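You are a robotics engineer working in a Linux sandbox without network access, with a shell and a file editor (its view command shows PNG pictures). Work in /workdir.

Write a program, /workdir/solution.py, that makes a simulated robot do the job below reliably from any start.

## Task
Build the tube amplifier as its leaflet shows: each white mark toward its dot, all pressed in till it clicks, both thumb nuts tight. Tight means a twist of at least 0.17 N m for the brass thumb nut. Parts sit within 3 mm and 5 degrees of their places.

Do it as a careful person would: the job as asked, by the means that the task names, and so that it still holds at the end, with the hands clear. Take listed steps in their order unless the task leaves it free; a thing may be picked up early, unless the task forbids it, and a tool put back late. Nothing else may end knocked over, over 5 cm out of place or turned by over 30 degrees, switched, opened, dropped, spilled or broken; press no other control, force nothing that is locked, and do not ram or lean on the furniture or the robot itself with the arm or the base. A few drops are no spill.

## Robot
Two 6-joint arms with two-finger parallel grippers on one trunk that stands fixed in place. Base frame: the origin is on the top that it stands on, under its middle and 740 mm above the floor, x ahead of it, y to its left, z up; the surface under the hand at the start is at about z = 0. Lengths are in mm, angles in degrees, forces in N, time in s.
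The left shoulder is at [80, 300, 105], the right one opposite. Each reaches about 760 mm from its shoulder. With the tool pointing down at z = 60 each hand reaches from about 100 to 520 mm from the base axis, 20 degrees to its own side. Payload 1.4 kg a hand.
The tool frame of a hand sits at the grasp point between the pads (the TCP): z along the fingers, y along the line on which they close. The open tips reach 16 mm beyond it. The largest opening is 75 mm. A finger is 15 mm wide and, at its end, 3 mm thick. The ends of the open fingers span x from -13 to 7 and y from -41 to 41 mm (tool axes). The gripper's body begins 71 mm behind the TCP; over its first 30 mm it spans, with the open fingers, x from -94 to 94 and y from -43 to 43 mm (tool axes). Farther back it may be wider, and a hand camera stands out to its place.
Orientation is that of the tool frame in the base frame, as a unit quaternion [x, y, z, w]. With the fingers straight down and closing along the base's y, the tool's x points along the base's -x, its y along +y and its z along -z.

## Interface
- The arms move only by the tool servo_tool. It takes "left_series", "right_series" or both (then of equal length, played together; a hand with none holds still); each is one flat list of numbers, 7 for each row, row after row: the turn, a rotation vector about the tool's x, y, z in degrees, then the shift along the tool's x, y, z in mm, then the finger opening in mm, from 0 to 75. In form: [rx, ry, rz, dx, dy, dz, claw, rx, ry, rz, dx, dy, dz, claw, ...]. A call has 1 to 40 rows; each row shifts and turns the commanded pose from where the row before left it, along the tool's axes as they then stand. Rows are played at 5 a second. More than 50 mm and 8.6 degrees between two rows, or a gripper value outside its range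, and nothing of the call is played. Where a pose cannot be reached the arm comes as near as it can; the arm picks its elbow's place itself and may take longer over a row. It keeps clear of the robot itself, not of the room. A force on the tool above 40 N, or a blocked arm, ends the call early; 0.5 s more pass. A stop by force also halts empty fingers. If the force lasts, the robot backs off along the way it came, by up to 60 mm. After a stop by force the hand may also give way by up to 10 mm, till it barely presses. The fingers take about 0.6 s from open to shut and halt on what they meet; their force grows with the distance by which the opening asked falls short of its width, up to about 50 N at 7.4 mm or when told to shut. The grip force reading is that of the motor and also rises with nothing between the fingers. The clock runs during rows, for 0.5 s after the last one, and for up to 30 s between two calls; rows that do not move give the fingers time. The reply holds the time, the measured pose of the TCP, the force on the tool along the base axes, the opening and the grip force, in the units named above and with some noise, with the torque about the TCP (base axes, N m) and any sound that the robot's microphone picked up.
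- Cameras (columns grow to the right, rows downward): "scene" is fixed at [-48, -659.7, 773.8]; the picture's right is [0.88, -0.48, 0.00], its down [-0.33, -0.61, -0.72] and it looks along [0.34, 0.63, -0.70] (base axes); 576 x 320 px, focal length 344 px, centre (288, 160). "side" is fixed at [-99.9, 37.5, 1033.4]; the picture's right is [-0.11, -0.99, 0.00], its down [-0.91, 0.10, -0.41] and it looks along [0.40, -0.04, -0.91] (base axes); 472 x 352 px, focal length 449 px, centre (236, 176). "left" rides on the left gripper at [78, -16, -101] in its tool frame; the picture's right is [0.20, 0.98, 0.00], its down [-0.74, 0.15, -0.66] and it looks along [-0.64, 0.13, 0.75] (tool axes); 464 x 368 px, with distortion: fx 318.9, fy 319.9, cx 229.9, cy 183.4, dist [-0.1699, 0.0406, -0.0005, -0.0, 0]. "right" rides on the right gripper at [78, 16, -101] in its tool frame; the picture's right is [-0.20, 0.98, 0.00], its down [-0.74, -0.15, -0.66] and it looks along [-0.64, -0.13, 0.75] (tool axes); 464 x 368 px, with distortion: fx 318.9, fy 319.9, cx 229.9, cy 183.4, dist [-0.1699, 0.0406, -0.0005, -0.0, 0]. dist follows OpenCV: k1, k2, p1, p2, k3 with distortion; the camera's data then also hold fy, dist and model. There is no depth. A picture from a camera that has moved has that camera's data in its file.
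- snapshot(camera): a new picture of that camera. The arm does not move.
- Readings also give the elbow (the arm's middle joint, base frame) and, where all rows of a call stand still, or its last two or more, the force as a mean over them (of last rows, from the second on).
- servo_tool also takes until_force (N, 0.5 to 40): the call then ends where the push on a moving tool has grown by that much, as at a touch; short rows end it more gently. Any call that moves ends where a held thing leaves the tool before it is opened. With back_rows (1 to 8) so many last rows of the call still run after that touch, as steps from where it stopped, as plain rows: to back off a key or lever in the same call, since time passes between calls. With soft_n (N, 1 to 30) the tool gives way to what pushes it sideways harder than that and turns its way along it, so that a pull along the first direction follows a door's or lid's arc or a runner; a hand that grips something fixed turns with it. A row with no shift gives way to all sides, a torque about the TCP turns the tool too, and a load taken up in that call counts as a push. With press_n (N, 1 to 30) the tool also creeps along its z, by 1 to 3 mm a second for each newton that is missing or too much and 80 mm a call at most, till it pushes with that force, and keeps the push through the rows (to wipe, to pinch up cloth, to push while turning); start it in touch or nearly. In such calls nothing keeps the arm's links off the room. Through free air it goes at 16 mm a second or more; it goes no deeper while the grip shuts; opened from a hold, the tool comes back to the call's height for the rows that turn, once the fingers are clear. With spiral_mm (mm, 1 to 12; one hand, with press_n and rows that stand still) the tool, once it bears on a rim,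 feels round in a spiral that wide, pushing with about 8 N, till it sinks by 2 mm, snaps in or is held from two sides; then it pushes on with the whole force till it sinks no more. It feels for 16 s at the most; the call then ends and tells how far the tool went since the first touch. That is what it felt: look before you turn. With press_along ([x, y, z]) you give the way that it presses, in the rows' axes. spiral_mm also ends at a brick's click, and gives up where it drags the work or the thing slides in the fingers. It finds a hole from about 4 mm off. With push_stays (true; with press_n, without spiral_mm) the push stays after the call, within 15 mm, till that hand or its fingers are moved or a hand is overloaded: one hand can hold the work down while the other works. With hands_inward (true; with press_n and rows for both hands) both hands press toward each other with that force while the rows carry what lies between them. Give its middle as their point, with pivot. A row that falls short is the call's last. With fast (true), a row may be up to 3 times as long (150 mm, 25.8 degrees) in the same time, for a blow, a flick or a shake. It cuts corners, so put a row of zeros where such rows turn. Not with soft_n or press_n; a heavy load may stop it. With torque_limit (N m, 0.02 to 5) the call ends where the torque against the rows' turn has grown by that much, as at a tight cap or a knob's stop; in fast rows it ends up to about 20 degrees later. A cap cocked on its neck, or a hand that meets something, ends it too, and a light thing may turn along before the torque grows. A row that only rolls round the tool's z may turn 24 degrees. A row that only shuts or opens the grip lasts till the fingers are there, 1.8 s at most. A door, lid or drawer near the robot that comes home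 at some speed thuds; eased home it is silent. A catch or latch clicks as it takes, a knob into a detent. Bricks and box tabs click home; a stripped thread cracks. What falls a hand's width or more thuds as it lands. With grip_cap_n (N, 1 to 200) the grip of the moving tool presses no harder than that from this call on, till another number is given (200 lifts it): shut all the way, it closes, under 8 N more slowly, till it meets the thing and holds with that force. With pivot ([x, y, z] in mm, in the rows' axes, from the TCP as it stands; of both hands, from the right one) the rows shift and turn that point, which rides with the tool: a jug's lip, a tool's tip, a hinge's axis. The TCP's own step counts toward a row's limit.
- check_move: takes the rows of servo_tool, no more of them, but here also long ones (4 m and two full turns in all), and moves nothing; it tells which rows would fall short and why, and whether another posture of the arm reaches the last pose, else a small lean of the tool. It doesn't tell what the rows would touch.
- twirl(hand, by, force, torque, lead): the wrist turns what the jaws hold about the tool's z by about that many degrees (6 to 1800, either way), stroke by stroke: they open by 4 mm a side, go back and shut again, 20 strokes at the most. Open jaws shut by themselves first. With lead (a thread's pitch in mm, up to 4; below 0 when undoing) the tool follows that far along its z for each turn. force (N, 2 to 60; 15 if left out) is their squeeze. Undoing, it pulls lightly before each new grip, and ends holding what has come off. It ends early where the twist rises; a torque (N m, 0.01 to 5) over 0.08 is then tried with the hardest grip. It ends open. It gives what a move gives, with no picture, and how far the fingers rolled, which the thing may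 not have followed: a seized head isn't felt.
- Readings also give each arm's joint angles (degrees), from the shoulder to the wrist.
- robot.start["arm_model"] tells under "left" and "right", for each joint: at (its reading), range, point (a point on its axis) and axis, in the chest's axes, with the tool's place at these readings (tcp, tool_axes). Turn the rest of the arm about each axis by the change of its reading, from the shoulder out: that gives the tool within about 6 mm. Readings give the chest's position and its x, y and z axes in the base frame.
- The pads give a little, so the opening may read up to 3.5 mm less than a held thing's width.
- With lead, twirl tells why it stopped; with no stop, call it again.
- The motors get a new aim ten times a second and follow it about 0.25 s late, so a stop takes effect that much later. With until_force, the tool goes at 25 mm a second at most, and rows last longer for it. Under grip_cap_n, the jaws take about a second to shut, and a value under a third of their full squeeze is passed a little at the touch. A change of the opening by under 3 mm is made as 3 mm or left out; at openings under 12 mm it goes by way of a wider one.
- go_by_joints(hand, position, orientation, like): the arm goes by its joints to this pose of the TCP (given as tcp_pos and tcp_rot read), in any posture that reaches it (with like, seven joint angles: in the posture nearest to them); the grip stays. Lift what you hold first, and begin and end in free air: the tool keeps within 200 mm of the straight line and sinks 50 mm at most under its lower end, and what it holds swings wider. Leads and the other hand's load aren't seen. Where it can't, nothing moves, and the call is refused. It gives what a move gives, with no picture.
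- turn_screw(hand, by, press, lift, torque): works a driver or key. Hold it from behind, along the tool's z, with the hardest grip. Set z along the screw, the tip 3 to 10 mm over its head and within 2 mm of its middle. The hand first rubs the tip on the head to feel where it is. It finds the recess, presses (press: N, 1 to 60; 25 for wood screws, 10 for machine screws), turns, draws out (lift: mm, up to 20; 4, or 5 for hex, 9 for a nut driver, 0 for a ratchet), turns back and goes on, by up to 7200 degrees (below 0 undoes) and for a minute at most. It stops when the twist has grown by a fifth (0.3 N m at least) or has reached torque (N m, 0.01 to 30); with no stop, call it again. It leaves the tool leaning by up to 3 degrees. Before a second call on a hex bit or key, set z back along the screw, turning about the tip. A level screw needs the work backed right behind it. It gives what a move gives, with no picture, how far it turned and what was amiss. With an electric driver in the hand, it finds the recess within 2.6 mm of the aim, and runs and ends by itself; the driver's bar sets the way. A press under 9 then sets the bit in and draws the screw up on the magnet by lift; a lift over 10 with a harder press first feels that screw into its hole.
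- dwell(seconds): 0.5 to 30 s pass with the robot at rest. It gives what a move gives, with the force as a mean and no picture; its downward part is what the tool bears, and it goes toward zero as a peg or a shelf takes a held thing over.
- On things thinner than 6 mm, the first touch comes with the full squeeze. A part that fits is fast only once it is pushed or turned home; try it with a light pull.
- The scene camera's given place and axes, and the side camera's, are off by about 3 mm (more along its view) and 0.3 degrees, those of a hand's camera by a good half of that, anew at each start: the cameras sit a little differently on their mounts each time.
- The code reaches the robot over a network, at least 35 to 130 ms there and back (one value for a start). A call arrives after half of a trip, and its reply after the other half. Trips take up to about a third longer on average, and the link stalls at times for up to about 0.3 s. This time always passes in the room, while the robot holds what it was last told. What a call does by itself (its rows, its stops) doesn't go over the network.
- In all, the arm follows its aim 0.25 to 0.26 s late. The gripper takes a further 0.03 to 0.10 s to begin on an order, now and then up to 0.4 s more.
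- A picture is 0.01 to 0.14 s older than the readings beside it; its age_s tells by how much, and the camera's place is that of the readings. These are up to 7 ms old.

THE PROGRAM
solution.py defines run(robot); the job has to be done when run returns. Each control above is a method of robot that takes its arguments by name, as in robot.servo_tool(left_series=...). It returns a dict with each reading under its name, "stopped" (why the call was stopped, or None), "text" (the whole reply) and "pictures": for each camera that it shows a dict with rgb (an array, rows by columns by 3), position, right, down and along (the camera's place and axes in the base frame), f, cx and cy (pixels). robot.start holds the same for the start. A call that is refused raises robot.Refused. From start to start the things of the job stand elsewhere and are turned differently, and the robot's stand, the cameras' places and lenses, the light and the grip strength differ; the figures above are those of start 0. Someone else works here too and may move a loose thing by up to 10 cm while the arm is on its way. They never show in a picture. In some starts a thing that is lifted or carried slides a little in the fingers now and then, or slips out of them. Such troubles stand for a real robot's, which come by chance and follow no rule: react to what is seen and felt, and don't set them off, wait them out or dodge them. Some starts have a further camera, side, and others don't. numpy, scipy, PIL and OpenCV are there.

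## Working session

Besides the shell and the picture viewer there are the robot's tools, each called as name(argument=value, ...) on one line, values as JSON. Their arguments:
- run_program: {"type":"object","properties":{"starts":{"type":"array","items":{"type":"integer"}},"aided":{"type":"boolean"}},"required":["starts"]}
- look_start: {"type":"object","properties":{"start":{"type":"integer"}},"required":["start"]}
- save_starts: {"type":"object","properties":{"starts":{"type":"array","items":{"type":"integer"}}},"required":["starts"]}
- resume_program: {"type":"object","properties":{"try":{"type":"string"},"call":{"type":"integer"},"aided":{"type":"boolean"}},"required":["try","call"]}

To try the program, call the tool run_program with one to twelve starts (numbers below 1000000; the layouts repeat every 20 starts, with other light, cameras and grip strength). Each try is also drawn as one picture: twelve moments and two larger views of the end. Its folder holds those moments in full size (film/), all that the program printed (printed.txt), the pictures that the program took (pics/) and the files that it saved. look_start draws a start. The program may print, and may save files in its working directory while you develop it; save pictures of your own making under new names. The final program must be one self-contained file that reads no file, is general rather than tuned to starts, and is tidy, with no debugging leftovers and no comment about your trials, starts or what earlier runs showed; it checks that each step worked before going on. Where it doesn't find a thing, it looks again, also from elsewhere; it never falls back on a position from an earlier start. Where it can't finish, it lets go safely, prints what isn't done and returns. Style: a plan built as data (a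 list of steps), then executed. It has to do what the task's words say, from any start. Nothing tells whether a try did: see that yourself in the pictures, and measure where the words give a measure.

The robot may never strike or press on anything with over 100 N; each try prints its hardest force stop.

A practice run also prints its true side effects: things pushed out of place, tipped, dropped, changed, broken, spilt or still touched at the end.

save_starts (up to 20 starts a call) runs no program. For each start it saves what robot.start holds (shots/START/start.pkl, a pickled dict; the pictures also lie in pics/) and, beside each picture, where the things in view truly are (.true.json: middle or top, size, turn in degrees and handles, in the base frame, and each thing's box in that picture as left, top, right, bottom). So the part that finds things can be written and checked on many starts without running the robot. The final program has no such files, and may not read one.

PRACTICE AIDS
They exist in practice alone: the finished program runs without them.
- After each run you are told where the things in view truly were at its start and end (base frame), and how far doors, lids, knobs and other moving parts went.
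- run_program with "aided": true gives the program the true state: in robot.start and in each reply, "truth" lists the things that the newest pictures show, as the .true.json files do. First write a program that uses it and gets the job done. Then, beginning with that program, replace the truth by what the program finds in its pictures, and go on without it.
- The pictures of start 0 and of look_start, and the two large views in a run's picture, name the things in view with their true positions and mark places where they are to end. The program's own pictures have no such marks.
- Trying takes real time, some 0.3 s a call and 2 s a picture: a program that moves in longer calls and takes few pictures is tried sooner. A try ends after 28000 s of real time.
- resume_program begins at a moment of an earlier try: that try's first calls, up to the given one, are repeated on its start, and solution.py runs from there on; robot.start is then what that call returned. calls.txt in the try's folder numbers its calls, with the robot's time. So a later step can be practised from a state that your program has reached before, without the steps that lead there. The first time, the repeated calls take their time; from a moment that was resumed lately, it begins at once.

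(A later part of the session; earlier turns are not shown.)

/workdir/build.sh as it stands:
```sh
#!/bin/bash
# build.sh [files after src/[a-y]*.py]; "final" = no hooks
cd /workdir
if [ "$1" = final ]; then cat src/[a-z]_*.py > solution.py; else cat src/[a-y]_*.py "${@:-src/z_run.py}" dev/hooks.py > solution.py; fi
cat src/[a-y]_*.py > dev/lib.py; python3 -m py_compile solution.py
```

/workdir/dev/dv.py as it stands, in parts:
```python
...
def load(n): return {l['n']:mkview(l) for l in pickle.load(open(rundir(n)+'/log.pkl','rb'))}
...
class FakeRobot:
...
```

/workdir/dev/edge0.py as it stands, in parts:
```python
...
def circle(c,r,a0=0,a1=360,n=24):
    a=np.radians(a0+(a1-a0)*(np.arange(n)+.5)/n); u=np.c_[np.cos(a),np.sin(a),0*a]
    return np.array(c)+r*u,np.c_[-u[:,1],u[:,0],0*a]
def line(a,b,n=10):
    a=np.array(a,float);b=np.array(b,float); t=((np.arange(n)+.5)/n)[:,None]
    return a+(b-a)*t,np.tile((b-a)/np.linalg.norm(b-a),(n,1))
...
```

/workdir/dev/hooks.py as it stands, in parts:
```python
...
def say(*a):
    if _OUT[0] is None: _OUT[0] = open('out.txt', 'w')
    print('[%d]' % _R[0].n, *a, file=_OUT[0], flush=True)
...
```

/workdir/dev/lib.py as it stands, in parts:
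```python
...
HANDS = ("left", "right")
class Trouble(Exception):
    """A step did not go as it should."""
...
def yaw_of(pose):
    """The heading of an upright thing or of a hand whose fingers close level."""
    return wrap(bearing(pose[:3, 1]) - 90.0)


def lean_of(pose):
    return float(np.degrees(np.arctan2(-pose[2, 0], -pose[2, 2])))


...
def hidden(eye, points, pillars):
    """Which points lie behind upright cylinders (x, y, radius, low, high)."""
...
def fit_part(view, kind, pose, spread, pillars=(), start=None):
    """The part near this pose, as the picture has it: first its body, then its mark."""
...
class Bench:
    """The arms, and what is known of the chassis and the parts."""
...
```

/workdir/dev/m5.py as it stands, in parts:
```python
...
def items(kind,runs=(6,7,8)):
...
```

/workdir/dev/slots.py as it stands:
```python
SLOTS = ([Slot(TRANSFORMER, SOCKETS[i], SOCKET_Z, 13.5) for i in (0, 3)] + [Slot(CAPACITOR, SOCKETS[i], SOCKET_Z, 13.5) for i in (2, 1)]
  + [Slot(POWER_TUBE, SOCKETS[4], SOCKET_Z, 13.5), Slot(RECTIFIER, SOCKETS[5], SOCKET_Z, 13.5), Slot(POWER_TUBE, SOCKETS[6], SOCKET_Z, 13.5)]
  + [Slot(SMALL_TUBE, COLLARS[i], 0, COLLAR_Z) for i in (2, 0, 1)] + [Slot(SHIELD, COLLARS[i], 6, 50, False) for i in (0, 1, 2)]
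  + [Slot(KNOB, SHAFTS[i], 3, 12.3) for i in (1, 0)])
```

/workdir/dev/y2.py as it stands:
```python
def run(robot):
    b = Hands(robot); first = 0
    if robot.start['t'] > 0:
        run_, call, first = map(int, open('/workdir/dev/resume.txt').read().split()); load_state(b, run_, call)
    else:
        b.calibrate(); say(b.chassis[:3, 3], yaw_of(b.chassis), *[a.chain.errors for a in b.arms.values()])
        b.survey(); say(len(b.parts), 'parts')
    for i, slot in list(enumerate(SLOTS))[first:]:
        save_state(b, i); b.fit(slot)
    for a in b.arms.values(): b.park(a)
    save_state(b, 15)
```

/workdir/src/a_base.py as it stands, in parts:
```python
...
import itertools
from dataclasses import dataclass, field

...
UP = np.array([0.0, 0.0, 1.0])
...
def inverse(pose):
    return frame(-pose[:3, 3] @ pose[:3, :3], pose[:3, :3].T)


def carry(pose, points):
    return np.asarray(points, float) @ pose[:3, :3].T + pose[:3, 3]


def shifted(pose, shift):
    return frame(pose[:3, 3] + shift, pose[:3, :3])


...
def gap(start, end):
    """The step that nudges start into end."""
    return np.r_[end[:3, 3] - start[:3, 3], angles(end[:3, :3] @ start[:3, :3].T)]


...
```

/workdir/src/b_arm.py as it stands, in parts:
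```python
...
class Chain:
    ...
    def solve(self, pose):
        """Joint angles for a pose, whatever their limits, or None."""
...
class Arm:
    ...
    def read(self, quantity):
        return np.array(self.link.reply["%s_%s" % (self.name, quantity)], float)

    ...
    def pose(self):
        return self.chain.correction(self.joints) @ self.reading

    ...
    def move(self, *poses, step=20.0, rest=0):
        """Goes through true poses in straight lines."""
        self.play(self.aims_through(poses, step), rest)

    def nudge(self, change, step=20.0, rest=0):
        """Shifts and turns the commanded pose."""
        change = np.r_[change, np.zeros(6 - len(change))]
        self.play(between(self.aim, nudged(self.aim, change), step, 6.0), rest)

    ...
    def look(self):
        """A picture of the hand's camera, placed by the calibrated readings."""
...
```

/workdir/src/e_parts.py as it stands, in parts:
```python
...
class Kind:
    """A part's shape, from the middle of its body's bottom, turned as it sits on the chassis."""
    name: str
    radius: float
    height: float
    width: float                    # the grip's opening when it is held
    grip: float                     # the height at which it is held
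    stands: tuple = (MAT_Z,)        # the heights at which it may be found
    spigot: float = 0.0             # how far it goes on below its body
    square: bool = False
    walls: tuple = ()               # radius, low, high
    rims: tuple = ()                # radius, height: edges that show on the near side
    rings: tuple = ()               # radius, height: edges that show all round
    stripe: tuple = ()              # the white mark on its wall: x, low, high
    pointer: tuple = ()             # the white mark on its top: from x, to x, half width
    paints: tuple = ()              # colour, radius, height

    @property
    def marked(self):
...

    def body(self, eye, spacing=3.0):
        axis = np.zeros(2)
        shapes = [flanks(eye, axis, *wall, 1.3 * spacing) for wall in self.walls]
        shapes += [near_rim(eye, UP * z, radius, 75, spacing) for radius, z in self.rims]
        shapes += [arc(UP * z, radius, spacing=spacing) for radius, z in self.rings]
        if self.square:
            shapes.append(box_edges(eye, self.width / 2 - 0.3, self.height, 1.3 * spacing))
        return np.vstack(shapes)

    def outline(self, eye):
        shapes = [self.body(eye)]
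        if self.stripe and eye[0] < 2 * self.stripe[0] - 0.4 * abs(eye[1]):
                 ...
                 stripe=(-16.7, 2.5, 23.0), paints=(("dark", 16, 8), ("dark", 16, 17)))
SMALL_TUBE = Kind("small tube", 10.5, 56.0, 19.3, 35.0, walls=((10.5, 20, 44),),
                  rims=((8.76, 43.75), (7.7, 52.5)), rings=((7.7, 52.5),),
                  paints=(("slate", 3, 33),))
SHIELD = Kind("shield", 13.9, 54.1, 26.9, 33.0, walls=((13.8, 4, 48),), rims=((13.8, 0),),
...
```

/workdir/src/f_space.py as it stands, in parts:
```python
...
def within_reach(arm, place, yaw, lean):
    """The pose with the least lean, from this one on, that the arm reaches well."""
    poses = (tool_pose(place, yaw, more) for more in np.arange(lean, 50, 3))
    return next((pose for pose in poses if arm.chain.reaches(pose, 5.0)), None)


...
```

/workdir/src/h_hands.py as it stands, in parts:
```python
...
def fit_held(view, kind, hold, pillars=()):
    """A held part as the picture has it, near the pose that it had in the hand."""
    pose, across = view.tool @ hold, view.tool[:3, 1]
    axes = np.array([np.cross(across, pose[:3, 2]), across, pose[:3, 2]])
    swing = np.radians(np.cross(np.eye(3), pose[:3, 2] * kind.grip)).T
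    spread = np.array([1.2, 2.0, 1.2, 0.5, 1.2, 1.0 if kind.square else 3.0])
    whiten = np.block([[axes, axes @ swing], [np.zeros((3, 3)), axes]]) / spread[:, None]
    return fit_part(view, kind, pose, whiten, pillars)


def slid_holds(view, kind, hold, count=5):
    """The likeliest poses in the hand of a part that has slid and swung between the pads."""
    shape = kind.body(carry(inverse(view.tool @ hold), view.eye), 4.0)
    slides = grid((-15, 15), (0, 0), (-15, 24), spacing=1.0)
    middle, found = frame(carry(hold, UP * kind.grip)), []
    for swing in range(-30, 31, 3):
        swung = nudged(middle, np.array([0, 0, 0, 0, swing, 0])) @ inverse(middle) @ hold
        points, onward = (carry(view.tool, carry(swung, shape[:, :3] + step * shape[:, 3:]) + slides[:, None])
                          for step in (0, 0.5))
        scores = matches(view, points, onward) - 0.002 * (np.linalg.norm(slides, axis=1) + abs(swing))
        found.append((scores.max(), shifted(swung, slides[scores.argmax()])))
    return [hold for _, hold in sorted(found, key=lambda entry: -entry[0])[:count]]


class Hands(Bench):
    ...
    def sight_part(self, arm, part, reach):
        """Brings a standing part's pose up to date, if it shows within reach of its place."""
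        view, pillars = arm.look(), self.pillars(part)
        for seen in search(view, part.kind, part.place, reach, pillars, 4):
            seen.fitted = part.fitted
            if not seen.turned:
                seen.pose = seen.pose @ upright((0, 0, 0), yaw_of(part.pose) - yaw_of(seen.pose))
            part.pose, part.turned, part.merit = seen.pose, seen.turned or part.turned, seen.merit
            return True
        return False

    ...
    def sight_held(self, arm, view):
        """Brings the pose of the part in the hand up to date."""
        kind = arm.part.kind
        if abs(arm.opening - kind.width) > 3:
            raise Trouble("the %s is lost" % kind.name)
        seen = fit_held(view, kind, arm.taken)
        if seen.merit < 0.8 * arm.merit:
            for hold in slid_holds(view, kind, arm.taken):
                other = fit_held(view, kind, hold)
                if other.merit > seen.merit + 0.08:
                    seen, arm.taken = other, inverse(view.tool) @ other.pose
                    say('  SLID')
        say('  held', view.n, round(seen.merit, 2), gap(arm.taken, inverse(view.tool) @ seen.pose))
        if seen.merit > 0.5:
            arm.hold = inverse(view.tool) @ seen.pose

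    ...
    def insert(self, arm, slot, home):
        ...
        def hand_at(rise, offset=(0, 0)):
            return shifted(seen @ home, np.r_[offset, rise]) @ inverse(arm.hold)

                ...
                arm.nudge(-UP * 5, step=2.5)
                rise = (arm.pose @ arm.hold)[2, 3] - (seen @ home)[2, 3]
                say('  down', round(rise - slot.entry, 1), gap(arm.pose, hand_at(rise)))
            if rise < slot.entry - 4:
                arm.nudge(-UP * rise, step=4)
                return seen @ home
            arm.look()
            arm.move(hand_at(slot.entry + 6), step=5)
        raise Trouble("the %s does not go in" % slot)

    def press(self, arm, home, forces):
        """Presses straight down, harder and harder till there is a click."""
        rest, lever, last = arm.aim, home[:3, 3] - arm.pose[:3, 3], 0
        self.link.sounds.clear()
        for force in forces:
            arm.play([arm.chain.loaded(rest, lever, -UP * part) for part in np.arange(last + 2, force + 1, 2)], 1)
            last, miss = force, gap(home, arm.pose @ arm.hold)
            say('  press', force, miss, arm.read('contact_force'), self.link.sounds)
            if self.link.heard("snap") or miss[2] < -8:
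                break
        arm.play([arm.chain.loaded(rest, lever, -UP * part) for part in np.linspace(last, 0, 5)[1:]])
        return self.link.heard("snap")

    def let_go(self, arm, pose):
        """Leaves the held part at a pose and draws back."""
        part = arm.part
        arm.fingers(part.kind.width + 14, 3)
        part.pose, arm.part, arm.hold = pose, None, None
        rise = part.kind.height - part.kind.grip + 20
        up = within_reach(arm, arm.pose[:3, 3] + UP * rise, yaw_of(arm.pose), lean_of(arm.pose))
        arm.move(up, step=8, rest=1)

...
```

```bash
/workdir/p <<'E'
sub('src/e_parts.py','''    square: bool = False
''','''    sunk: float = 0.0               # up to what height it is hidden unless it is held
    square: bool = False
''')
sub('src/e_parts.py','''SMALL_TUBE = Kind("small tube", 10.5, 56.0, 19.3, 35.0, walls=((10.5, 20, 44),),
                  rims=((8.76, 43.75), (7.7, 52.5)), rings=((7.7, 52.5),),
                  paints=(("slate", 3, 33),))''','''SMALL_TUBE = Kind("small tube", 10.5, 56.0, 19.3, 35.0, sunk=19.0, walls=((10.6, 7, 44),),
                  rims=((9.8, 4.1), (8.8, 9.0), (8.8, 43.7), (7.7, 52.6)), rings=((7.7, 52.6),),
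                  paints=(("slate", 3, 33),))''')
sub('src/e_parts.py','''    def body(self, eye, spacing=3.0):''','''    @functools.cached_property
    def lifted(self):
        """The same kind with nothing of it hidden."""
        return replace(self, sunk=0.0)

    def body(self, eye, spacing=3.0):''')
sub('src/e_parts.py','''1.3 * spacing))
        return np.vstack(shapes)

    def outline''','''1.3 * spacing))
        shape = np.vstack(shapes)
        return shape[shape[:, 2] >= self.sunk]

    def outline''')
sub('src/a_base.py','from dataclasses import dataclass, field','from dataclasses import dataclass, replace')
sub('src/h_hands.py','return fit_part(view, kind, pose, whiten, pillars)','return fit_part(view, kind.lifted, pose, whiten, pillars)')
sub('src/h_hands.py','shape = kind.body(carry(inverse(view.tool @ hold)','shape = kind.lifted.body(carry(inverse(view.tool @ hold)')
E
cd /workdir; ./build.sh dev/slots.py dev/y2.py; /workdir/p <<'E'
for run in (20,21):
  V=load(run); ref=None
  for n,v in V.items():
    k=v.notes['held']
    if not k or v.notes['where'].startswith('fit'): continue
    k=KN[k]
    if v.notes['where'].startswith('pick'):
        ref=v.notes['hold']; f=fit_held(v,k,ref); y=carry(inverse(v.tool)@f.pose,UP*k.grip)[1]; ref=shifted(ref,[0,y,0])
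    if ref is None: continue
    f=fit_held(v,k,ref); h=inverse(v.tool)@f.pose
    alts=[fit_held(v,k,a) for a in slid_holds(v,k,ref,8)]
    alts=[(round(a.merit,2),gap(h,inverse(v.tool)@a.pose)) for a in alts]
    far=[a for a in alts if np.linalg.norm(a[1][:3])>3]
    print(run,n,k.name,'%.2f'%f.merit,gap(ref,h).round(1),'| alt',*(max(far,key=lambda a:a[0]) if far else ()))
E
```

```text
20 61 transformer 0.96 [ 0.1  0.4  1.2 -0.7  0.2 -0.2] | alt 0.55 [ 2.74 -0.42 -1.16  1.4  10.49  0.25]
20 63 transformer 0.87 [ 0.  -0.   1.  -0.4  0.3  0.6] | alt 0.56 [-4.66 -1.02  3.04  1.5  -3.81  0.38]
20 66 transformer 0.72 [ 0.6 -0.4 -2.2 -0.4  0.2  1.1] | alt 0.86 [-0.84  0.25  3.69  0.3  -0.83 -0.62]
20 72 transformer 0.84 [ 0.9 -0.1 -1.7 -0.6  0.7  0.4] | alt 0.85 [-1.8   0.22  3.01  0.18 -3.78 -0.35]
20 95 transformer 0.96 [ 0.1 -0.2  1.1  0.3  0.7  0.3] | alt 0.65 [ 2.74  0.49 -2.35 -0.84  7.12 -0.4 ]
20 97 transformer 0.86 [-0.2  0.   0.5  0.2 -0.8  0.3] | alt 0.51 [-6.73  0.68 13.07 -0.31 -8.88  0.34]
20 100 transformer 0.89 [ 0.2  0.2 -0.6  0.3 -0.3 -0.2] | alt 0.72 [ 2.04  0.14 -3.2  -0.15  3.95  0.19]
20 102 transformer 0.93 [ 0.1  0.   0.1  0.2 -0.   0.4] | alt 0.74 [ 0.35  0.25 -3.54  0.36 -1.8  -0.71]
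20 124 capacitor 0.92 [ 0.9 -0.2  0.2  0.2 -0.  -0.3] | alt 0.75 [ 0.45  0.45 -4.6   1.29 -7.89  0.14]
20 126 capacitor 0.94 [ 1.1 -0.1  0.1  0.1 -0.1 -0.5] | alt 0.81 [ 0.07  0.33 -3.86  1.22 -7.56  0.1 ]
20 130 capacitor 0.94 [ 1.1 -0.1  0.2  0.   0.  -0.5] | alt 0.85 [ 0.48  0.13 -3.7   0.75 -4.6   1.49]
20 134 capacitor 0.95 [ 1.  -0.1  0.2 -0.  -0.  -0.6] | alt 0.86 [ 0.57  0.14 -3.72  0.73 -4.29  1.47]
20 137 capacitor 0.94 [ 1.1 -0.   0.1  0.  -0.  -0.6] | alt 0.81 [ 0.5   0.13 -3.45  0.62 -4.1   1.59]
20 139 capacitor 0.92 [ 1.  -0.1  0.3  0.  -0.  -0.7] | alt 0.82 [ 0.65  0.19 -3.93  0.69 -4.45  1.66]
20 141 capacitor 0.94 [ 1.1 -0.1  0.2 -0.  -0.  -0.5] | alt 0.83 [ 0.45  0.12 -3.21  0.69 -4.2   1.44]
20 147 capacitor 0.95 [ 1.1 -0.   0.1 -0.  -0.  -0.5] | alt 0.82 [ 0.57  0.13 -3.8   0.74 -4.4   1.53]
20 150 capacitor 0.94 [ 1.1 -0.1  0.   0.   0.  -0.7] | alt 0.45 [ 6.12  0.23 -5.31 -2.97 23.6  -5.58]
20 152 capacitor 0.95 [ 1.2 -0.1  0.   0.   0.1 -0.6] | alt 0.82 [ 0.49  0.16 -3.47  0.61 -4.22  1.64]
20 154 capacitor 0.95 [ 1.2 -0.1  0.1  0.   0.1 -0.6] | alt 0.83 [ 0.63  0.17 -3.99  0.68 -4.67  1.85]
20 159 capacitor 0.94 [ 1.2 -0.1  0.2 -0.   0.1 -0.6] | alt 0.85 [ 0.47  0.16 -3.66  0.7  -4.44  1.36]
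20 162 capacitor 0.95 [ 1.1 -0.1  0.1 -0.   0.1 -0.7] | alt 0.8 [ 0.12  0.44 -3.97  1.22 -7.65 -0.3 ]
20 164 capacitor 0.97 [ 1.1 -0.   0.2 -0.1  0.1 -0.8] | alt 0.85 [ 0.53  0.13 -3.7   0.73 -4.42  1.51]
20 166 capacitor 0.97 [ 1.1 -0.1  0.2 -0.   0.2 -0.7] | alt 0.82 [ 0.51  0.13 -3.75  0.71 -4.6   1.59]
20 172 capacitor 0.97 [ 1.1 -0.1  0.2 -0.1  0.2 -0.8] | alt 0.81 [ 0.1   0.34 -4.11  1.34 -7.89  0.08]
20 175 capacitor 0.95 [ 1.1 -0.   0.1 -0.1  0.1 -0.8] | alt 0.79 [ 0.51  0.12 -3.53  0.71 -4.34  1.46]
20 177 capacitor 0.94 [ 1.1 -0.   0.2 -0.1  0.1 -0.9] | alt 0.8 [ 0.6   0.14 -3.99  0.75 -4.7   1.79]
20 178 capacitor 0.97 [ 1.1 -0.   0.2 -0.1  0.2 -0.9] | alt 0.8 [ 0.16  0.32 -4.19  1.3  -7.88  0.48]
20 184 capacitor 0.94 [ 1.1 -0.   0.1 -0.1  0.  -0.8] | alt 0.8 [ 0.57  0.12 -3.72  0.72 -4.28  1.64]
20 187 capacitor 0.95 [ 1.1 -0.1  0.  -0.1  0.1 -0.8] | alt 0.79 [ 0.51  0.11 -3.35  0.64 -4.01  1.54]
20 189 capacitor 0.97 [ 1.2 -0.1  0.2 -0.1  0.2 -0.9] | alt 0.82 [ 0.1   0.3  -4.13  1.32 -7.92  0.26]
20 194 capacitor 0.94 [ 1.2 -0.   0.2 -0.2  0.3 -1. ] | alt 0.81 [ 0.45  0.13 -3.47  0.7  -4.36  1.38]
20 200 capacitor 0.93 [ 1.2 -0.   0.1 -0.1  0.1 -0.9] | alt 0.85 [ 0.36  0.09 -3.45  0.74 -4.35  1.45]
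20 203 capacitor 0.93 [ 1.2  0.  -0.1 -0.2 -0.1 -1. ] | alt 0.75 [ 0.14  0.39 -3.81  1.24 -7.17 -0.3 ]
20 205 capacitor 0.97 [ 1.2  0.   0.1 -0.2  0.1 -1. ] | alt 0.81 [ 0.66  0.15 -4.26  0.85 -5.05  1.86]
20 206 capacitor 0.95 [ 1.2  0.   0.1 -0.2  0.1 -1. ] | alt 0.81 [ 0.15  0.34 -4.07  1.35 -7.68 -0.01]
20 210 capacitor 0.98 [ 1.3  0.   0.  -0.2  0.1 -0.9] | alt 0.8 [ 0.74  0.17 -4.35  0.75 -4.86  2.35]
20 213 capacitor 0.98 [ 1.3  0.   0.1 -0.2  0.3 -0.9] | alt 0.87 [ 0.44  0.18 -3.39  0.65 -4.03  1.2 ]
20 215 capacitor 0.99 [ 1.2  0.   0.2 -0.3  0.3 -1.1] | alt 0.82 [ 0.62  0.15 -4.09  0.83 -5.06  1.84]
20 218 capacitor 0.98 [ 1.3  0.   0.1 -0.2  0.3 -1.1] | alt 0.77 [ 0.01  0.4  -4.07  1.24 -7.93 -0.1 ]
20 224 capacitor 0.98 [ 1.2  0.1  0.2 -0.3  0.3 -1.2] | alt 0.86 [ 0.41  0.12 -3.56  0.78 -4.41  1.31]
20 227 capacitor 0.98 [ 1.3  0.   0.1 -0.3  0.3 -1.2] | alt 0.85 [ 0.38  0.14 -3.3   0.67 -4.17  1.27]
21 123 capacitor 0.97 [ 0.7 -0.1  0.2  0.1  0.1 -0.2] | alt 0.69 [ 0.34  0.32 -4.42  1.25 -8.06  1.  ]
21 125 capacitor 0.94 [ 0.8 -0.   0.3 -0.   0.2 -0.4] | alt 0.8 [ 0.24  0.43 -4.19  1.26 -7.83 -0.13]
21 127 capacitor 0.95 [ 0.6 -0.1  0.4  0.   0.1 -0.5] | alt 0.82 [ 0.57  0.13 -3.88  0.83 -4.64  1.43]
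21 130 capacitor 0.98 [ 0.7 -0.   0.3 -0.   0.1 -0.6] | alt 0.81 [ 0.17  0.39 -4.13  1.25 -7.92  0.12]
21 133 capacitor 1.00 [ 0.7 -0.1  0.4 -0.   0.2 -0.6] | alt 0.88 [ 2.52  0.51 -1.92 -0.07  0.76  0.7 ]
21 135 capacitor 0.93 [ 0.8 -0.  -0.3  0.1 -0.2 -0.3] | alt 0.87 [ 0.34  0.14 -3.11  0.75 -4.39  0.86]
21 137 capacitor 0.95 [ 0.6 -0.1  0.4 -0.   0.1 -0.6] | alt 0.84 [ 0.59  0.19 -3.95  0.86 -4.8   1.19]
21 140 capacitor 0.95 [ 0.7 -0.   0.4 -0.   0.2 -0.6] | alt 0.85 [ 0.09  0.39 -4.1   1.26 -7.99  0.13]
21 161 capacitor 0.97 [-0.   0.2 -0.1 -0.4  0.4 -0.1] | alt 0.74 [-0.12 -0.45 -3.79 -0.71 -8.35  0.48]
21 163 capacitor 0.97 [-0.1  0.   0.  -0.1  0.2  0.4] | alt 0.79 [ 0.27 -0.23 -3.37 -0.22 -4.61 -0.93]
21 165 capacitor 0.97 [-0.1  0.  -0.1 -0.2  0.1  0.3] | alt 0.74 [ 0.24 -0.29 -3.69 -0.2  -5.29 -0.66]
21 171 capacitor 0.97 [-0.1  0.  -0.1 -0.2  0.2  0.2] | alt 0.87 [ 0.53 -0.26 -3.08 -0.17 -2.54 -0.5 ]
21 174 capacitor 0.99 [-0.   0.  -0.1 -0.2  0.1  0.2] | alt 0.8 [ 3.67 -0.44 -1.54  0.51  5.24 -0.37]
21 176 capacitor 0.94 [ 0.1  0.  -0.2 -0.2  0.3  0.1] | alt 0.76 [ 0.88 -0.49 -5.73 -0.25 -4.32 -0.49]
21 179 capacitor 0.97 [-0.   0.  -0.1 -0.1  0.2  0.2] | alt 0.81 [ 0.13 -0.21 -3.36 -0.35 -4.93 -0.91]
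21 184 capacitor 0.95 [ 0.1  0.  -0.2 -0.2  0.2  0.1] | alt 0.84 [ 0.34 -0.27 -3.31 -0.16 -2.94 -0.49]
21 205 power tube 0.90 [-0.2  0.3 -0.4 -0.3 -0.3  0.1] | alt 0.95 [ 0.73 -0.23 -3.09 -0.11 -1.25  0.49]
21 207 power tube 0.94 [-0.2  0.3 -0.3 -0.3 -0.3 -0.1] | alt 0.93 [ 0.68 -0.38 -3.2   0.07 -1.37  0.81]
21 210 power tube 0.92 [-0.3  0.2 -0.4 -0.2 -0.3 -0. ] | alt 0.97 [ 0.65 -0.43 -3.09  0.16 -1.34  1.21]
21 216 power tube 0.92 [-0.2  0.1 -0.4 -0.1 -0.3  0.3] | alt 0.87 [-0.6   0.4   3.25 -0.12  1.49 -0.96]
21 239 rectifier tube 0.89 [-0.2 -0.3  0.1  0.2 -0.2 -0.5] | alt 0.75 [-1.   -0.88  7.97 -0.37  5.98  0.47]
21 241 rectifier tube 0.82 [-0.3 -0.4  0.5  0.1  0.1 -0.2] | alt 0.84 [-0.53 -0.39  4.07 -0.27  2.76  0.13]
21 244 rectifier tube 0.87 [-0.3 -0.4  0.5  0.1  0.  -0.3] | alt 0.87 [-0.65 -0.62  5.16 -0.03  3.58  0.49]
21 247 rectifier tube 0.82 [-0.3 -0.6  0.6  0.3  0.2  0.3] | alt 0.77 [-0.34 -0.39  5.13 -0.32  3.87  0.06]
21 267 power tube 0.90 [ 0.6 -0.2  0.2  0.4 -0.1  0.9] | alt 0.7 [-1.58 -0.9   8.62 -0.4   4.44 -0.16]
21 269 power tube 0.94 [ 0.6 -0.2  0.3  0.3 -0.   0.7] | alt 0.93 [ 0.73  0.55 -4.15  0.03 -2.12 -0.36]
21 273 power tube 0.89 [ 0.5  0.   0.2 -0.1 -0.2 -0.1] | alt 0.87 [ 0.52  0.42 -3.28  0.06 -1.73 -0.33]
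21 275 power tube 0.94 [ 0.5 -0.2  0.2  0.3 -0.2  0.5] | alt 0.93 [ 0.61  0.45 -3.31  0.06 -1.68 -0.39]
21 295 small tube 0.88 [ 0.1 -0.2  0.8  0.3 -0.5 -0. ] | alt 0.81 [-1.24 -0.45  3.7  -0.38  2.35  0.29]
21 297 small tube 0.90 [-0.  -0.2  0.8  0.  -0.9  0. ] | alt 0.8 [ 1.34  0.65 -4.61  0.16 -3.45  0.08]
21 300 small tube 0.83 [ 0.2 -0.1  0.5  0.1 -0.8  0. ] | alt 0.87 [-1.17 -0.37  3.33 -0.23  2.08  0.26]
21 304 small tube 0.91 [ 0.2 -0.1  0.5  0.2 -0.9 -0. ] | alt 0.89 [ 1.18  0.49 -4.1  -0.05 -3.27  0.05]
21 327 small tube 0.87 [-0.8  0.1  0.3 -0.1 -1.  -0. ] | alt 0.74 [-1.4   0.7   6.07  0.45  5.5   0.12]
21 329 small tube 0.89 [-0.7  0.3 -0.1 -0.3 -1.3 -0.1] | alt 0.82 [ 0.82 -0.4  -3.01 -0.01 -2.27  0.08]
21 335 small tube 0.82 [-0.8  0.1  0.4 -0.1 -0.9 -0. ] | alt 0.59 [-1.52  0.4   6.1   0.46  5.52  0.1 ]
21 341 small tube 0.75 [-0.9  0.1  0.4 -0.1 -1.  -0. ] | alt 0.64 [ 1.33 -0.45 -5.4  -0.26 -4.13  0.39]
```

```bash
cd /workdir; cat shots/0/pics/000_side.true.json | head -c 1500; echo; cat runs/021_start2/printed.txt | tail -20; ls runs/021_start2 runs/021_start2/state; ls v | head -50
```

```text
{"time_s": 0.0, "things": [{"name": "amplifier chassis", "centre": [355.0, -30.0, 97.0], "size": [344.0, 194.0, 177.0], "yaw": -90.0, "tilt": 0, "foot_top_z": [9.0, 186.0], "box": [171, 125, 323, 217]}, {"name": "guard bar", "centre": [203.0, -30.0, 24.0], "size": [284.0, 40.0, 5.0], "yaw": -90.0, "tilt": 0, "foot_top_z": [21.0, 26.0], "box": [191, 217, 314, 246]}, {"name": "output transformer", "centre": [420.0, 348.0, 47.0], "size": [46.0, 46.0, 72.0], "yaw": -73.0, "tilt": 0, "foot_top_z": [12.0, 83.0], "box": [73, 143, 99, 173]}, {"name": "can capacitor", "centre": [420.0, 273.0, 49.0], "size": [35.0, 35.0, 76.0], "yaw": -87.0, "tilt": 0, "foot_top_z": [12.0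, 87.0], "box": [108, 144, 128, 166]}, {"name": "red-based power tube", "centre": [420.0, 198.0, 58.0], "size": [33.0, 33.0, 94.0], "yaw": -101.0, "tilt": 0, "foot_top_z": [12.0, 105.0], "box": [140, 139, 158, 163]}, {"name": "control knob", "centre": [265.0, 348.0, 20.0], "size": [28.0, 28.0, 22.0], "yaw": -115.0, "tilt": 0, "foot_top_z": [9.0, 31.0], "box": [88, 217, 97, 231]}, {"name": "output transformer", "centre": [420.0, -333.0, 47.0], "size": [46.0, 46.0, 72.0], "yaw": -68.0, "tilt": 0, "foot_top_z": [12.0, 83.0], "box": [348, 117, 378, 147]}, {"name": "can capacitor", "centre": [420.0, -408.0, 49.0], "size": [35.0, 35.0, 76.0], "yaw": -82.0, "tilt": 0, "foot_top_z": [12.0, 87.0], "box": [382, 117, 399, 141]}, {"name": "red-based power tube", "centre": [420.0, -258.0, 58.0], "size": [33.0, 33.0, 94.0], "yaw": -
    save_state(b, i); b.fit(slot)
                      ~~~~~^^^^^^
  File "solution.py", line 1414, in fit
    self.let_go(arm, goal)
    ~~~~~~~~~~~^^^^^^^^^^^
  File "solution.py", line 1395, in let_go
    arm.move(up, step=8, rest=1)
    ~~~~~~~~^^^^^^^^^^^^^^^^^^^^
  File "solution.py", line 315, in move
    self.play(self.aims_through(poses, step), rest)
              ~~~~~~~~~~~~~~~~~^^^^^^^^^^^^^
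  File "solution.py", line 310, in aims_through
    aims += between(aims[-1], self.as_read(pose), step, swing)
                              ~~~~~~~~~~~~^^^^^^
  File "solution.py", line 299, in as_read
    joints = self.chain.joints_for(pose)
  File "solution.py", line 199, in joints_for
    joints = self.solve(inverse(self.footing(self.errors)) @ pose)
                        ~~~~~~~~~~~~~~~~~~~~~~~~~~~~~~~~~~~^~~~~~
ValueError: matmul: Input operand 1 does not have enough dimensions (has 0, gufunc core with signature (n?,k),(k,m?)->(n?,m?) requires 1)
runs/021_start2:
calls.txt
film
film.png
io.txt
joints.pkl
log.pkl
out.txt
pics
printed.txt
solution.py
state
truth0.pkl

runs/021_start2/state:
114.pkl
123.pkl
151.pkl
161.pkl
195.pkl
205.pkl
228.pkl
239.pkl
258.pkl
267.pkl
286.pkl
295.pkl
317.pkl
327.pkl
a.png
b.png
```

```bash
/workdir/p <<'E'
cut('src/h_hands.py','            arm.look()\n            arm.nudge(-UP * 12, step=2.5)','        raise Trouble("the %s does not go in"','''            arm.look()
            if self.lower(arm, seen @ home) < min(slot.entry - 4, 9.5):
                return seen @ home
            arm.look()
            arm.move(hand_at(slot.entry + 6), step=5)
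''')
sub('src/h_hands.py','''    def press(self, arm, home, forces):''','''    def lower(self, arm, home):
        """Lets the held part down with a few newtons, and tells how far above home it stays."""
        asked = rise = gap(home, arm.pose @ arm.hold)[2]
        while True:
            deeper, last = max(rise - 12, -2.0), rise
            arm.nudge(UP * (deeper - asked), step=2.5)
            asked, rise = deeper, gap(home, arm.pose @ arm.hold)[2]
            say('  down', round(asked, 1), gap(home, arm.pose @ arm.hold), arm.read('contact_force'))
            if asked <= -2.0 or last - rise < 1.0:
                return rise

    def press(self, arm, home, forces):''')
sub('src/h_hands.py','''        up = within_reach(arm, arm.pose[:3, 3] + UP * rise, yaw_of(arm.pose), lean_of(arm.pose))
        arm.move(up, step=8, rest=1)''','''        up = within_reach(arm, arm.pose[:3, 3] + UP * rise, yaw_of(arm.pose), lean_of(arm.pose))
        arm.move(shifted(arm.pose, UP * 10) if up is None else up, step=8, rest=1)''')
sub('src/f_space.py','np.arange(lean, 50, 3)','np.arange(lean, 60, 3)')
sub('src/h_hands.py','''        if seen.merit < 0.8 * arm.merit:''','''        if seen.merit < 0.7:''')
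sub('src/h_hands.py','if other.merit > seen.merit + 0.08:','if other.merit > seen.merit + 0.15:')
E
cd /workdir; echo "21 286 7" > dev/resume.txt; ./build.sh dev/slots.py dev/y2.py
```

```text
(no output)
```

resume_program(try="021_start2", call=286, aided=true)

```text
start 2: the program crashed; ended at 690 s after 264 calls; force stops 0; side effects: none; picture: runs/022_start2/film.png
truly, at the start (base frame, mm): amplifier chassis middle [357.0, -28.0, 97.0], turned -91.0 degrees; guard bar middle [205.0, -25.0, 24.0], turned -91.0 degrees; output transformer middle [427.0, 349.0, 47.0], turned -74.0 degrees; can capacitor middle [426.0, 274.0, 49.0], turned -88.0 degrees; red-based power tube middle [425.0, 199.0, 58.0], turned -102.0 degrees; control knob middle [272.0, 352.0, 20.0], turned -116.0 degrees; output transformer middle [417.0, -332.0, 47.0], turned -69.0 degrees; can capacitor middle [416.0, -407.0, 49.0], turned -83.0 degrees; red-based power tube middle [418.0, -257.0, 58.0], turned -97.0 degrees; control knob middle [261.0, -404.0, 20.0], turned -111.0 degrees; black-based rectifier tube middle [343.0, -255.0, 64.0], turned -64.0 degrees; small tube middle [350.0, 201.0, 37.0], turned -78.0 degrees; tube shield middle [271.0, 277.0, 36.0], turned -92.0 degrees; small tube middle [351.0, 276.0, 37.0], turned -106.0 degrees; tube shield middle [262.0, -329.0, 36.0], turned -120.0 degrees; small tube middle [342.0, -330.0, 37.0], turned -73.0 degrees
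truly, at the end (base frame, mm): amplifier chassis middle [357.0, -27.0, 97.0], turned -91.0 degrees; guard bar middle [205.0, -25.0, 24.0], turned -91.0 degrees; output transformer middle [420.0, 87.0, 96.0], turned -90.0 degrees; can capacitor middle [419.0, 12.0, 98.0], turned -91.0 degrees; red-based power tube middle [360.0, 37.0, 107.0], turned -91.0 degrees; control knob middle [228.0, 264.0, 20.0], turned -109.0 degrees; output transformer middle [417.0, -143.0, 96.0], turned -91.0 degrees; can capacitor middle [418.0, -68.0, 98.0], turned -91.0 degrees; red-based power tube middle [358.0, -93.0, 107.0], turned -91.0 degrees; control knob middle [275.0, -151.0, 76.0], turned -90.0 degrees; black-based rectifier tube middle [359.0, -28.0, 113.0], turned -92.0 degrees; small tube middle [298.0, 29.0, 88.0], turned -68.0 degrees; tube shield middle [297.0, -26.0, 93.0], turned -92.0 degrees; small tube middle [297.0, -27.0, 88.0], turned -106.0 degrees; tube shield middle [296.0, -83.0, 93.0], turned -142.0 degrees; tube shield middle [298.0, 30.0, 93.0], turned -68.0 degrees
Traceback (most recent call last):
  File "solution.py", line 1506, in run
    try: _run(r)
         ~~~~^^^
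  File "solution.py", line 1441, in run
    save_state(b, i); b.fit(slot)
                      ~~~~~^^^^^^
  File "solution.py", line 1418, in fit
    self.pick(arm, part, grasp)
    ~~~~~~~~~^^^^^^^^^^^^^^^^^^
  File "solution.py", line 1311, in pick
    raise Trouble("the %s is not where it was" % kind.name)
<run_path>.Trouble: the knob is not where it was
```

```bash
cd /workdir; cut -c1-170 runs/022_start2/out.txt | grep -v chassis; head -3 runs/022_start2/calls.txt; tail -1 runs/022_start2/calls.txt
```

```text
[286] == state 7
[286] right small tube right 8.0 yaw -1 -11 lean 22
[288]   seen 0.78 [ 1.4  0.5 -0.7  0.1  0.1 -0. ]
[290]   seen 0.83 [ 2.1  1.9 -1.1  0.1  0.   0. ]
[295]   held 295 0.83 [ 0.4 -0.6 -0.   0.3 -0.3 -0.1]
[295] == state picked
[297]   held 297 0.78 [ 0.1 -0.7  0.4  0.2 -0.7 -0. ]
[301]   held 301 0.87 [ 0.3 -0.6  0.2  0.1 -0.5 -0. ]
[303]   hover [ 0.2  0.4  0.5  0.2 -0.1  0.1]
[305]   down 9.5 [-0.  -0.2 11.4 -0.   0.  -0.1] [1.  0.3 2.5]
[306]   down -0.6 [ 1.2 -0.8  4.   0.1 -0.8 -0. ] [ 0.3 -0.4  2.8]
[307]   down -2.0 [ 1.7 -1.   2.8  0.1 -0.8 -0. ] [-0.2 -0.8  1. ]
[309]   press 12 [ 1.  -1.5 -0.4 -0.  -0.2 -0.1] [-0.8 -0.7 11.1] []
[310]   press 18 [ 0.8 -2.  -1.6 -0.2 -0.2  0. ] [-0.4  0.2 15.1] ['heard: snap']
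[315] == state 8
[316] left small tube left 7.7 yaw -1 9 lean 22
[318]   seen 0.85 [ 1.3 -2.1 -0.5 -0.   0.   0. ]
[320]   seen 0.83 [ 1.6 -0.8 -0.2 -0.   0.   0. ]
[325]   held 325 0.73 [-0.3  0.2 -0.2 -0.1 -0.5  0. ]
[325] == state picked
[327]   held 327 0.82 [-0.3  0.4  0.1 -0.2 -0.4  0. ]
[331]   held 331 0.71 [-0.2  0.2 -0.2 -0.1 -0.5  0. ]
[332]   hover [-0.1  0.   0.7 -0.1  0.  -0. ]
[334]   down 9.2 [ 0.9 -0.4 13.1 -0.1 -0.1  0.1] [ 0.6 -1.3  2.5]
[335]   down 1.1 [ 1.1 -0.8 12.9 -0.8 -0.9 -0. ] [ 1.5 -2.1  7.9]
[338]   held 338 0.75 [-0.2  0.2 -0.3 -0.1 -0.5  0. ]
[339]   held 339 0.8 [-0.1  0.3 -0.3 -0.1 -0.5  0. ]
[341]   hover [-0.4  0.2  0.1 -0.1 -0.   0.2]
[343]   down 9.8 [ 1.1 -0.3 12.3  0.1  0.  -0.2] [-0.2 -1.3  1.8]
[344]   down 0.3 [ 0.8 -0.8 12.  -0.2 -0.2 -0.2] [ 0.7 -1.2  7.6]
[347]   held 347 0.8 [-0.1  0.3 -0.3 -0.1 -0.4  0. ]
[349]   held 349 0.84 [-0.2  0.3 -0.3 -0.1 -0.6  0. ]
[351]   hover [-0.4  0.4 -0.4  0.   0.2  0. ]
[353]   down 10.3 [ 2.   0.6  9.6 -0.  -0.1 -0.1] [ 1.  -1.5  1.5]
[354]   down -2.0 [ 1.9  0.7  1.5 -0.2 -0.3 -0.2] [ 1.4 -2.   3.9]
[356]   press 12 [ 1.3  1.1  0.1 -0.1  0.  -0.2] [-0.3 -0.2 13.1] []
[357]   press 18 [ 0.5  1.2 -1.5  0.   0.  -0.2] [ 1.1  0.4 16.5] ['heard: snap']
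[362] == state 9
[362] middle small tube left 9.6 yaw -1 -1 lean 22
[364]   seen 0.9 [ 0.2 -0.1  0.4 -0.1 -0.1  0. ]
[366]   seen 0.93 [ 0.2 -0.2  0.4  0.  -0.  -0. ]
[373]   held 373 0.92 [-0.7 -0.  -0.3  0.  -0.9 -0. ]
[373] == state picked
[375]   held 375 0.78 [-0.9  0.2  0.1 -0.  -0.8  0. ]
[379]   held 379 0.8 [-0.9  0.3  0.2 -0.2 -0.8 -0. ]
[384]   hover [-0.9  0.1 -1.4  0.4  0.3 -0.2]
[386]   down 11.3 [ 1.   0.1 11.7 -0.3 -0.1  0.2] [ 3.2 -3.4  1.7]
[387]   down -0.3 [ 0.3 -0.9  2.3 -0.3 -0.4 -0. ] [ 2.4 -4.3  3.4]
[388]   down -2.0 [ 0.8 -0.8  2.  -0.4 -0.4  0.1] [ 2.3 -1.6  3.3]
[390]   press 12 [-0.3 -0.3  0.2 -0.4 -0.4 -0.2] [-0.3  0.4 11.8] []
[391]   press 18 [-0.5  0.5 -1.5 -0.3 -0.4 -0.2] [ 1.7 -1.1 16.6] ['heard: snap']
[396] == state 10
[396] left shield left 7.9 yaw -1 19 lean 26
[398]   seen 0.9 [ 1.4 -1.2 -0.2  0.   0.1  0. ]
[400]   seen 0.85 [ 1.2 -1.2 -0.3 -0.   0.2  0. ]
[405]   held 405 0.92 [-0.   0.1 -0.5 -0.2  0.1  0.1]
[405] == state picked
[407]   held 407 0.94 [ 0.1  0.  -0.7 -0.2  0.1  0.1]
[411]   held 411 0.98 [ 0.3  0.  -0.9 -0.1  0.1  0.1]
[413]   hover [ 0.2 -0.1 -0.4 -0.2 -0.  -0. ]
[415]   down 41.4 [ 0.1  0.6 40.3  0.2  0.1  0.2] [ 0.1 -0.6  0.6]
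[416]   down 28.3 [-0.3  0.8 27.8  0.2  0.1  0. ] [ 0.3 -1.5  1.4]
[417]   down 15.8 [ 0.   0.3 15.7  0.1  0.1  0. ] [-0.3 -1.2  1. ]
[418]   down 3.7 [-0.6  0.   3.2  0.   0.2  0. ] [-2.5  3.  -0.8]
[419]   down -2.0 [-0.  -0.2 -0.9 -0.1  0.1 -0. ] [-0.6 -0.1  1.5]
[421]   press 12 [-1.4  0.2 -2.  -0.1  0.4  0.1] [ 0.   0.4 11.2] []
[422]   press 20 [-1.9  0.5 -3.1 -0.   0.5 -0.1] [ 0.  -0.7 18.9] []
[427] == state 11
[427] middle shield left 6.5 yaw -1 -1 lean 22
[429]   seen 0.89 [ 0.9  0.6 -0.3  0.   0.1  0. ]
[431]   seen 0.86 [ 0.9  0.4 -0.2 -0.   0.1  0. ]
[436]   held 436 0.86 [-0.1 -0.1 -0.  -0.1 -0.   0. ]
[436] == state picked
[438]   held 438 0.86 [ 0.3 -0.  -0.5 -0.2 -0.   0.1]
[442]   held 442 0.92 [ 0.4 -0.  -0.5 -0.2  0.1  0.1]
[445]   hover [-0.3 -0.1  0.2 -0.  -0.1  0.1]
[447]   down 40.7 [ 0.4  0.6 40.4  0.   0.2 -0.1] [ 0.5 -0.7  0.2]
[448]   down 28.4 [ 0.3  0.8 28.9 -0.   0.1  0. ] [ 1.8 -2.   0.2]
[449]   down 16.9 [ 0.6  1.  17.3 -0.   0.1  0. ] [ 0.7 -0.6  0.1]
[450]   down 5.3 [ 0.1  0.2  6.  -0.3  0.1  0.1] [ 0.2 -2.1  1.3]
[451]   down -2.0 [ 0.3  0.2 -0.4 -0.3  0.1  0.1] [ 0.1 -1.5  0.8]
[453]   press 12 [-0.7  0.8 -2.3 -0.2  0.1 -0.1] [ 0.  -1.4 11.1] []
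[454]   press 20 [-1.6  1.5 -3.6 -0.1  0.5 -0.2] [-0.3 -1.1 17.9] []
[459] == state 12
[460] right shield right 8.5 yaw 9 -11 lean 22
[462]   seen 0.73 [ 0.8  0.5  0.6  0.1  0.  -0. ]
[464]   seen 0.96 [ 1.1  1.4  0.5  0.  -0.   0. ]
[471]   held 471 0.84 [ 0.4 -0.1  0.8  0.1 -0.1 -0. ]
[471] == state picked
[473]   held 473 0.93 [ 0.8 -0.1  0.4  0.1 -0.1 -0. ]
[477]   held 477 0.98 [ 0.7 -0.1  0.5  0.1 -0.1 -0. ]
[482]   hover [-0.3 -0.2  0.7 -0.1  0.3 -0.1]
[484]   down 40.3 [ 1.6  1.2 42.3  0.3 -0.4  0.1] [0.3 0.1 1.3]
[485]   down 30.3 [ 1.   0.9 31.6  0.2 -0.3  0.1] [0.7 1.6 0.3]
[486]   down 19.6 [ 1.   1.3 21.   0.3 -0.3  0.2] [1.3 2.9 2.3]
[487]   down 9.0 [ 1.4  1.  11.7  0.4 -0.4  0.2] [1.3 1.7 1.2]
[488]   down -0.3 [ 1.5  1.4 10.6  0.6 -0.7  0.2] [0.3 1.5 7.4]
[489]   down -1.4 [ 1.5  1.2 10.5  1.  -1.1  0. ] [-3.  -3.2  4.2]
[492]   held 492 0.96 [ 0.7 -0.   0.4 -0.  -0.1  0. ]
[494]   held 494 0.98 [ 0.7 -0.   0.4 -0.  -0.   0. ]
[498]   hover [-0.2 -0.1 -0.5  0.1 -0.1 -0.1]
[500]   down 41.5 [-0.9 -0.7 41.2 -0.3  0.4 -0.2] [ 0.5 -0.1  1.1]
[501]   down 29.2 [-0.2 -1.  27.7 -0.4  0.4 -0.3] [0.8 0.4 0.7]
[502]   down 15.7 [-0.7 -0.7 14.3 -0.4  0.6 -0.2] [ 1.2  1.3 -0.1]
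[503]   down 2.3 [-0.5 -0.1  0.9 -0.3  0.3 -0.2] [0.3 0.4 0.9]
[504]   down -2.0 [-0.6 -0.1 -1.4 -0.2  0.3 -0.2] [0.9 0.2 2.2]
[506]   press 12 [-1.1 -1.  -2.6 -0.1  0.3 -0.2] [-2.7 -1.4 11.9] []
[507]   press 20 [-1.6 -1.  -3.1 -0.3  0.3 -0.2] [-0.8 -1.  18.7] []
[512] == state 13
[512] right knob right 21.1 yaw -33 -11 lean 26
[514]   seen 0.89 [-0.  -0.1 -0.2 -0.  -0.  -0.1]
[516]   seen 0.8 [-0.2 -0.2  0.3  0.  -0.   0.6]
[523]   held 523 0.77 [ 1.5 -0.   0.3  1.7 -1.1  3.4]
[523] == state picked
[525]   held 525 0.35 [ 1.3 -0.7 -0.1 -0.1  0.4  0.1]
[529]   SLID
[529]   held 529 0.58 [0. 0. 0. 0. 0. 0.]
[533]   hover [ 0.4  0.5  0.1  0.2  0.1 -0.2]
[535]   down 3.2 [-0.3 -0.8  6.6 -0.2  0.1  0.1] [-0.4  0.2  1.8]
[536]   down -2.0 [-0.3 -0.6  6.4 -0.2  0.1  0.1] [-0.8  0.7  9.7]
[538]   press 12 [-1.3 -0.8  5.8  0.2 -0.3  0.2] [-3.4 -1.4 14.9] []
[539]   press 18 [-2.2 -1.3  2.7 -0.1  0.1  0.1] [-1.3  0.1 18.6] []
[540]   press 24 [-4.3 -3.2  0.8 -0.5  0.7  0.1] [-2.4 -0.5 23.5] []
[541]   press 30 [-5.4 -4.  -0.1 -0.8  1.2  0.2] [-2.4 -2.  29.6] []
[542]   press 36 [-15.2  -3.8 -11.7  -0.9   4.1   0.6] [ 0.1 -0.7 30.6] []
[547] == state 14
[548] left knob left 20.6 yaw -13 9 lean 26
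[550] real 468 cpu 19
1 2.6 s servo_tool
2 5.4 s servo_tool
3 8.8 s servo_tool
550 690.4 s snapshot
```

```bash
/workdir/p <<'E'
B=Bench(FakeRobot(2))
W,H=300,260; im=np.full((H*4,W*6,3),255,np.uint8)
J=pk(21,'joints')+pk(22,'joints')
for r,h in enumerate(HANDS):
    ch=B.arms[h].chain; last=None; lc=None; rows=[]
    for n,name,poses,aim,jt,rd,part,fn in J:
        if name!=h: continue
        ch.guess=jt.copy(); q=ch.solve(rd); c=ch.solve(aim)
        if q is None or c is None: continue
        if last is not None and fn not in('press','fit','lower') and len(poses): rows.append((q-last,c-q,q,c-lc,len(poses),n))
        last=q; lc=c
    for j in range(6):
        for k in (0,1):
            o=(j*W,(2*r+k)*H); cv2.rectangle(im,o,(o[0]+W,o[1]+H),(0,0,0)); cv2.line(im,(o[0],o[1]+H//2),(o[0]+W,o[1]+H//2),(200,200,200)); cv2.line(im,(o[0]+W//2,o[1]),(o[0]+W//2,o[1]+H),(200,200,200))
            cv2.putText(im,'%s J%d %s'%(h,j+1,('e/dq','e/call')[k]),(o[0]+3,o[1]+14),0,.45,(0,0,0))
            for dq,e,q,dc,L,n in rows:
                x=np.arcsinh(dq[j]/.1)/7*W/2 if k==0 else (n-330)/230*W/2
                cv2.circle(im,(int(o[0]+W/2+np.clip(x,-W/2,W/2)),int(o[1]+H/2-np.clip(e[j]/1.5,-1,1)*H/2)),2,(0,0,255) if dq[j]>0.03 else (255,0,0) if dq[j]<-.03 else (0,160,0),-1)
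cv2.imwrite('/workdir/v/a.png',im)
E
```

```text
(no output)
```

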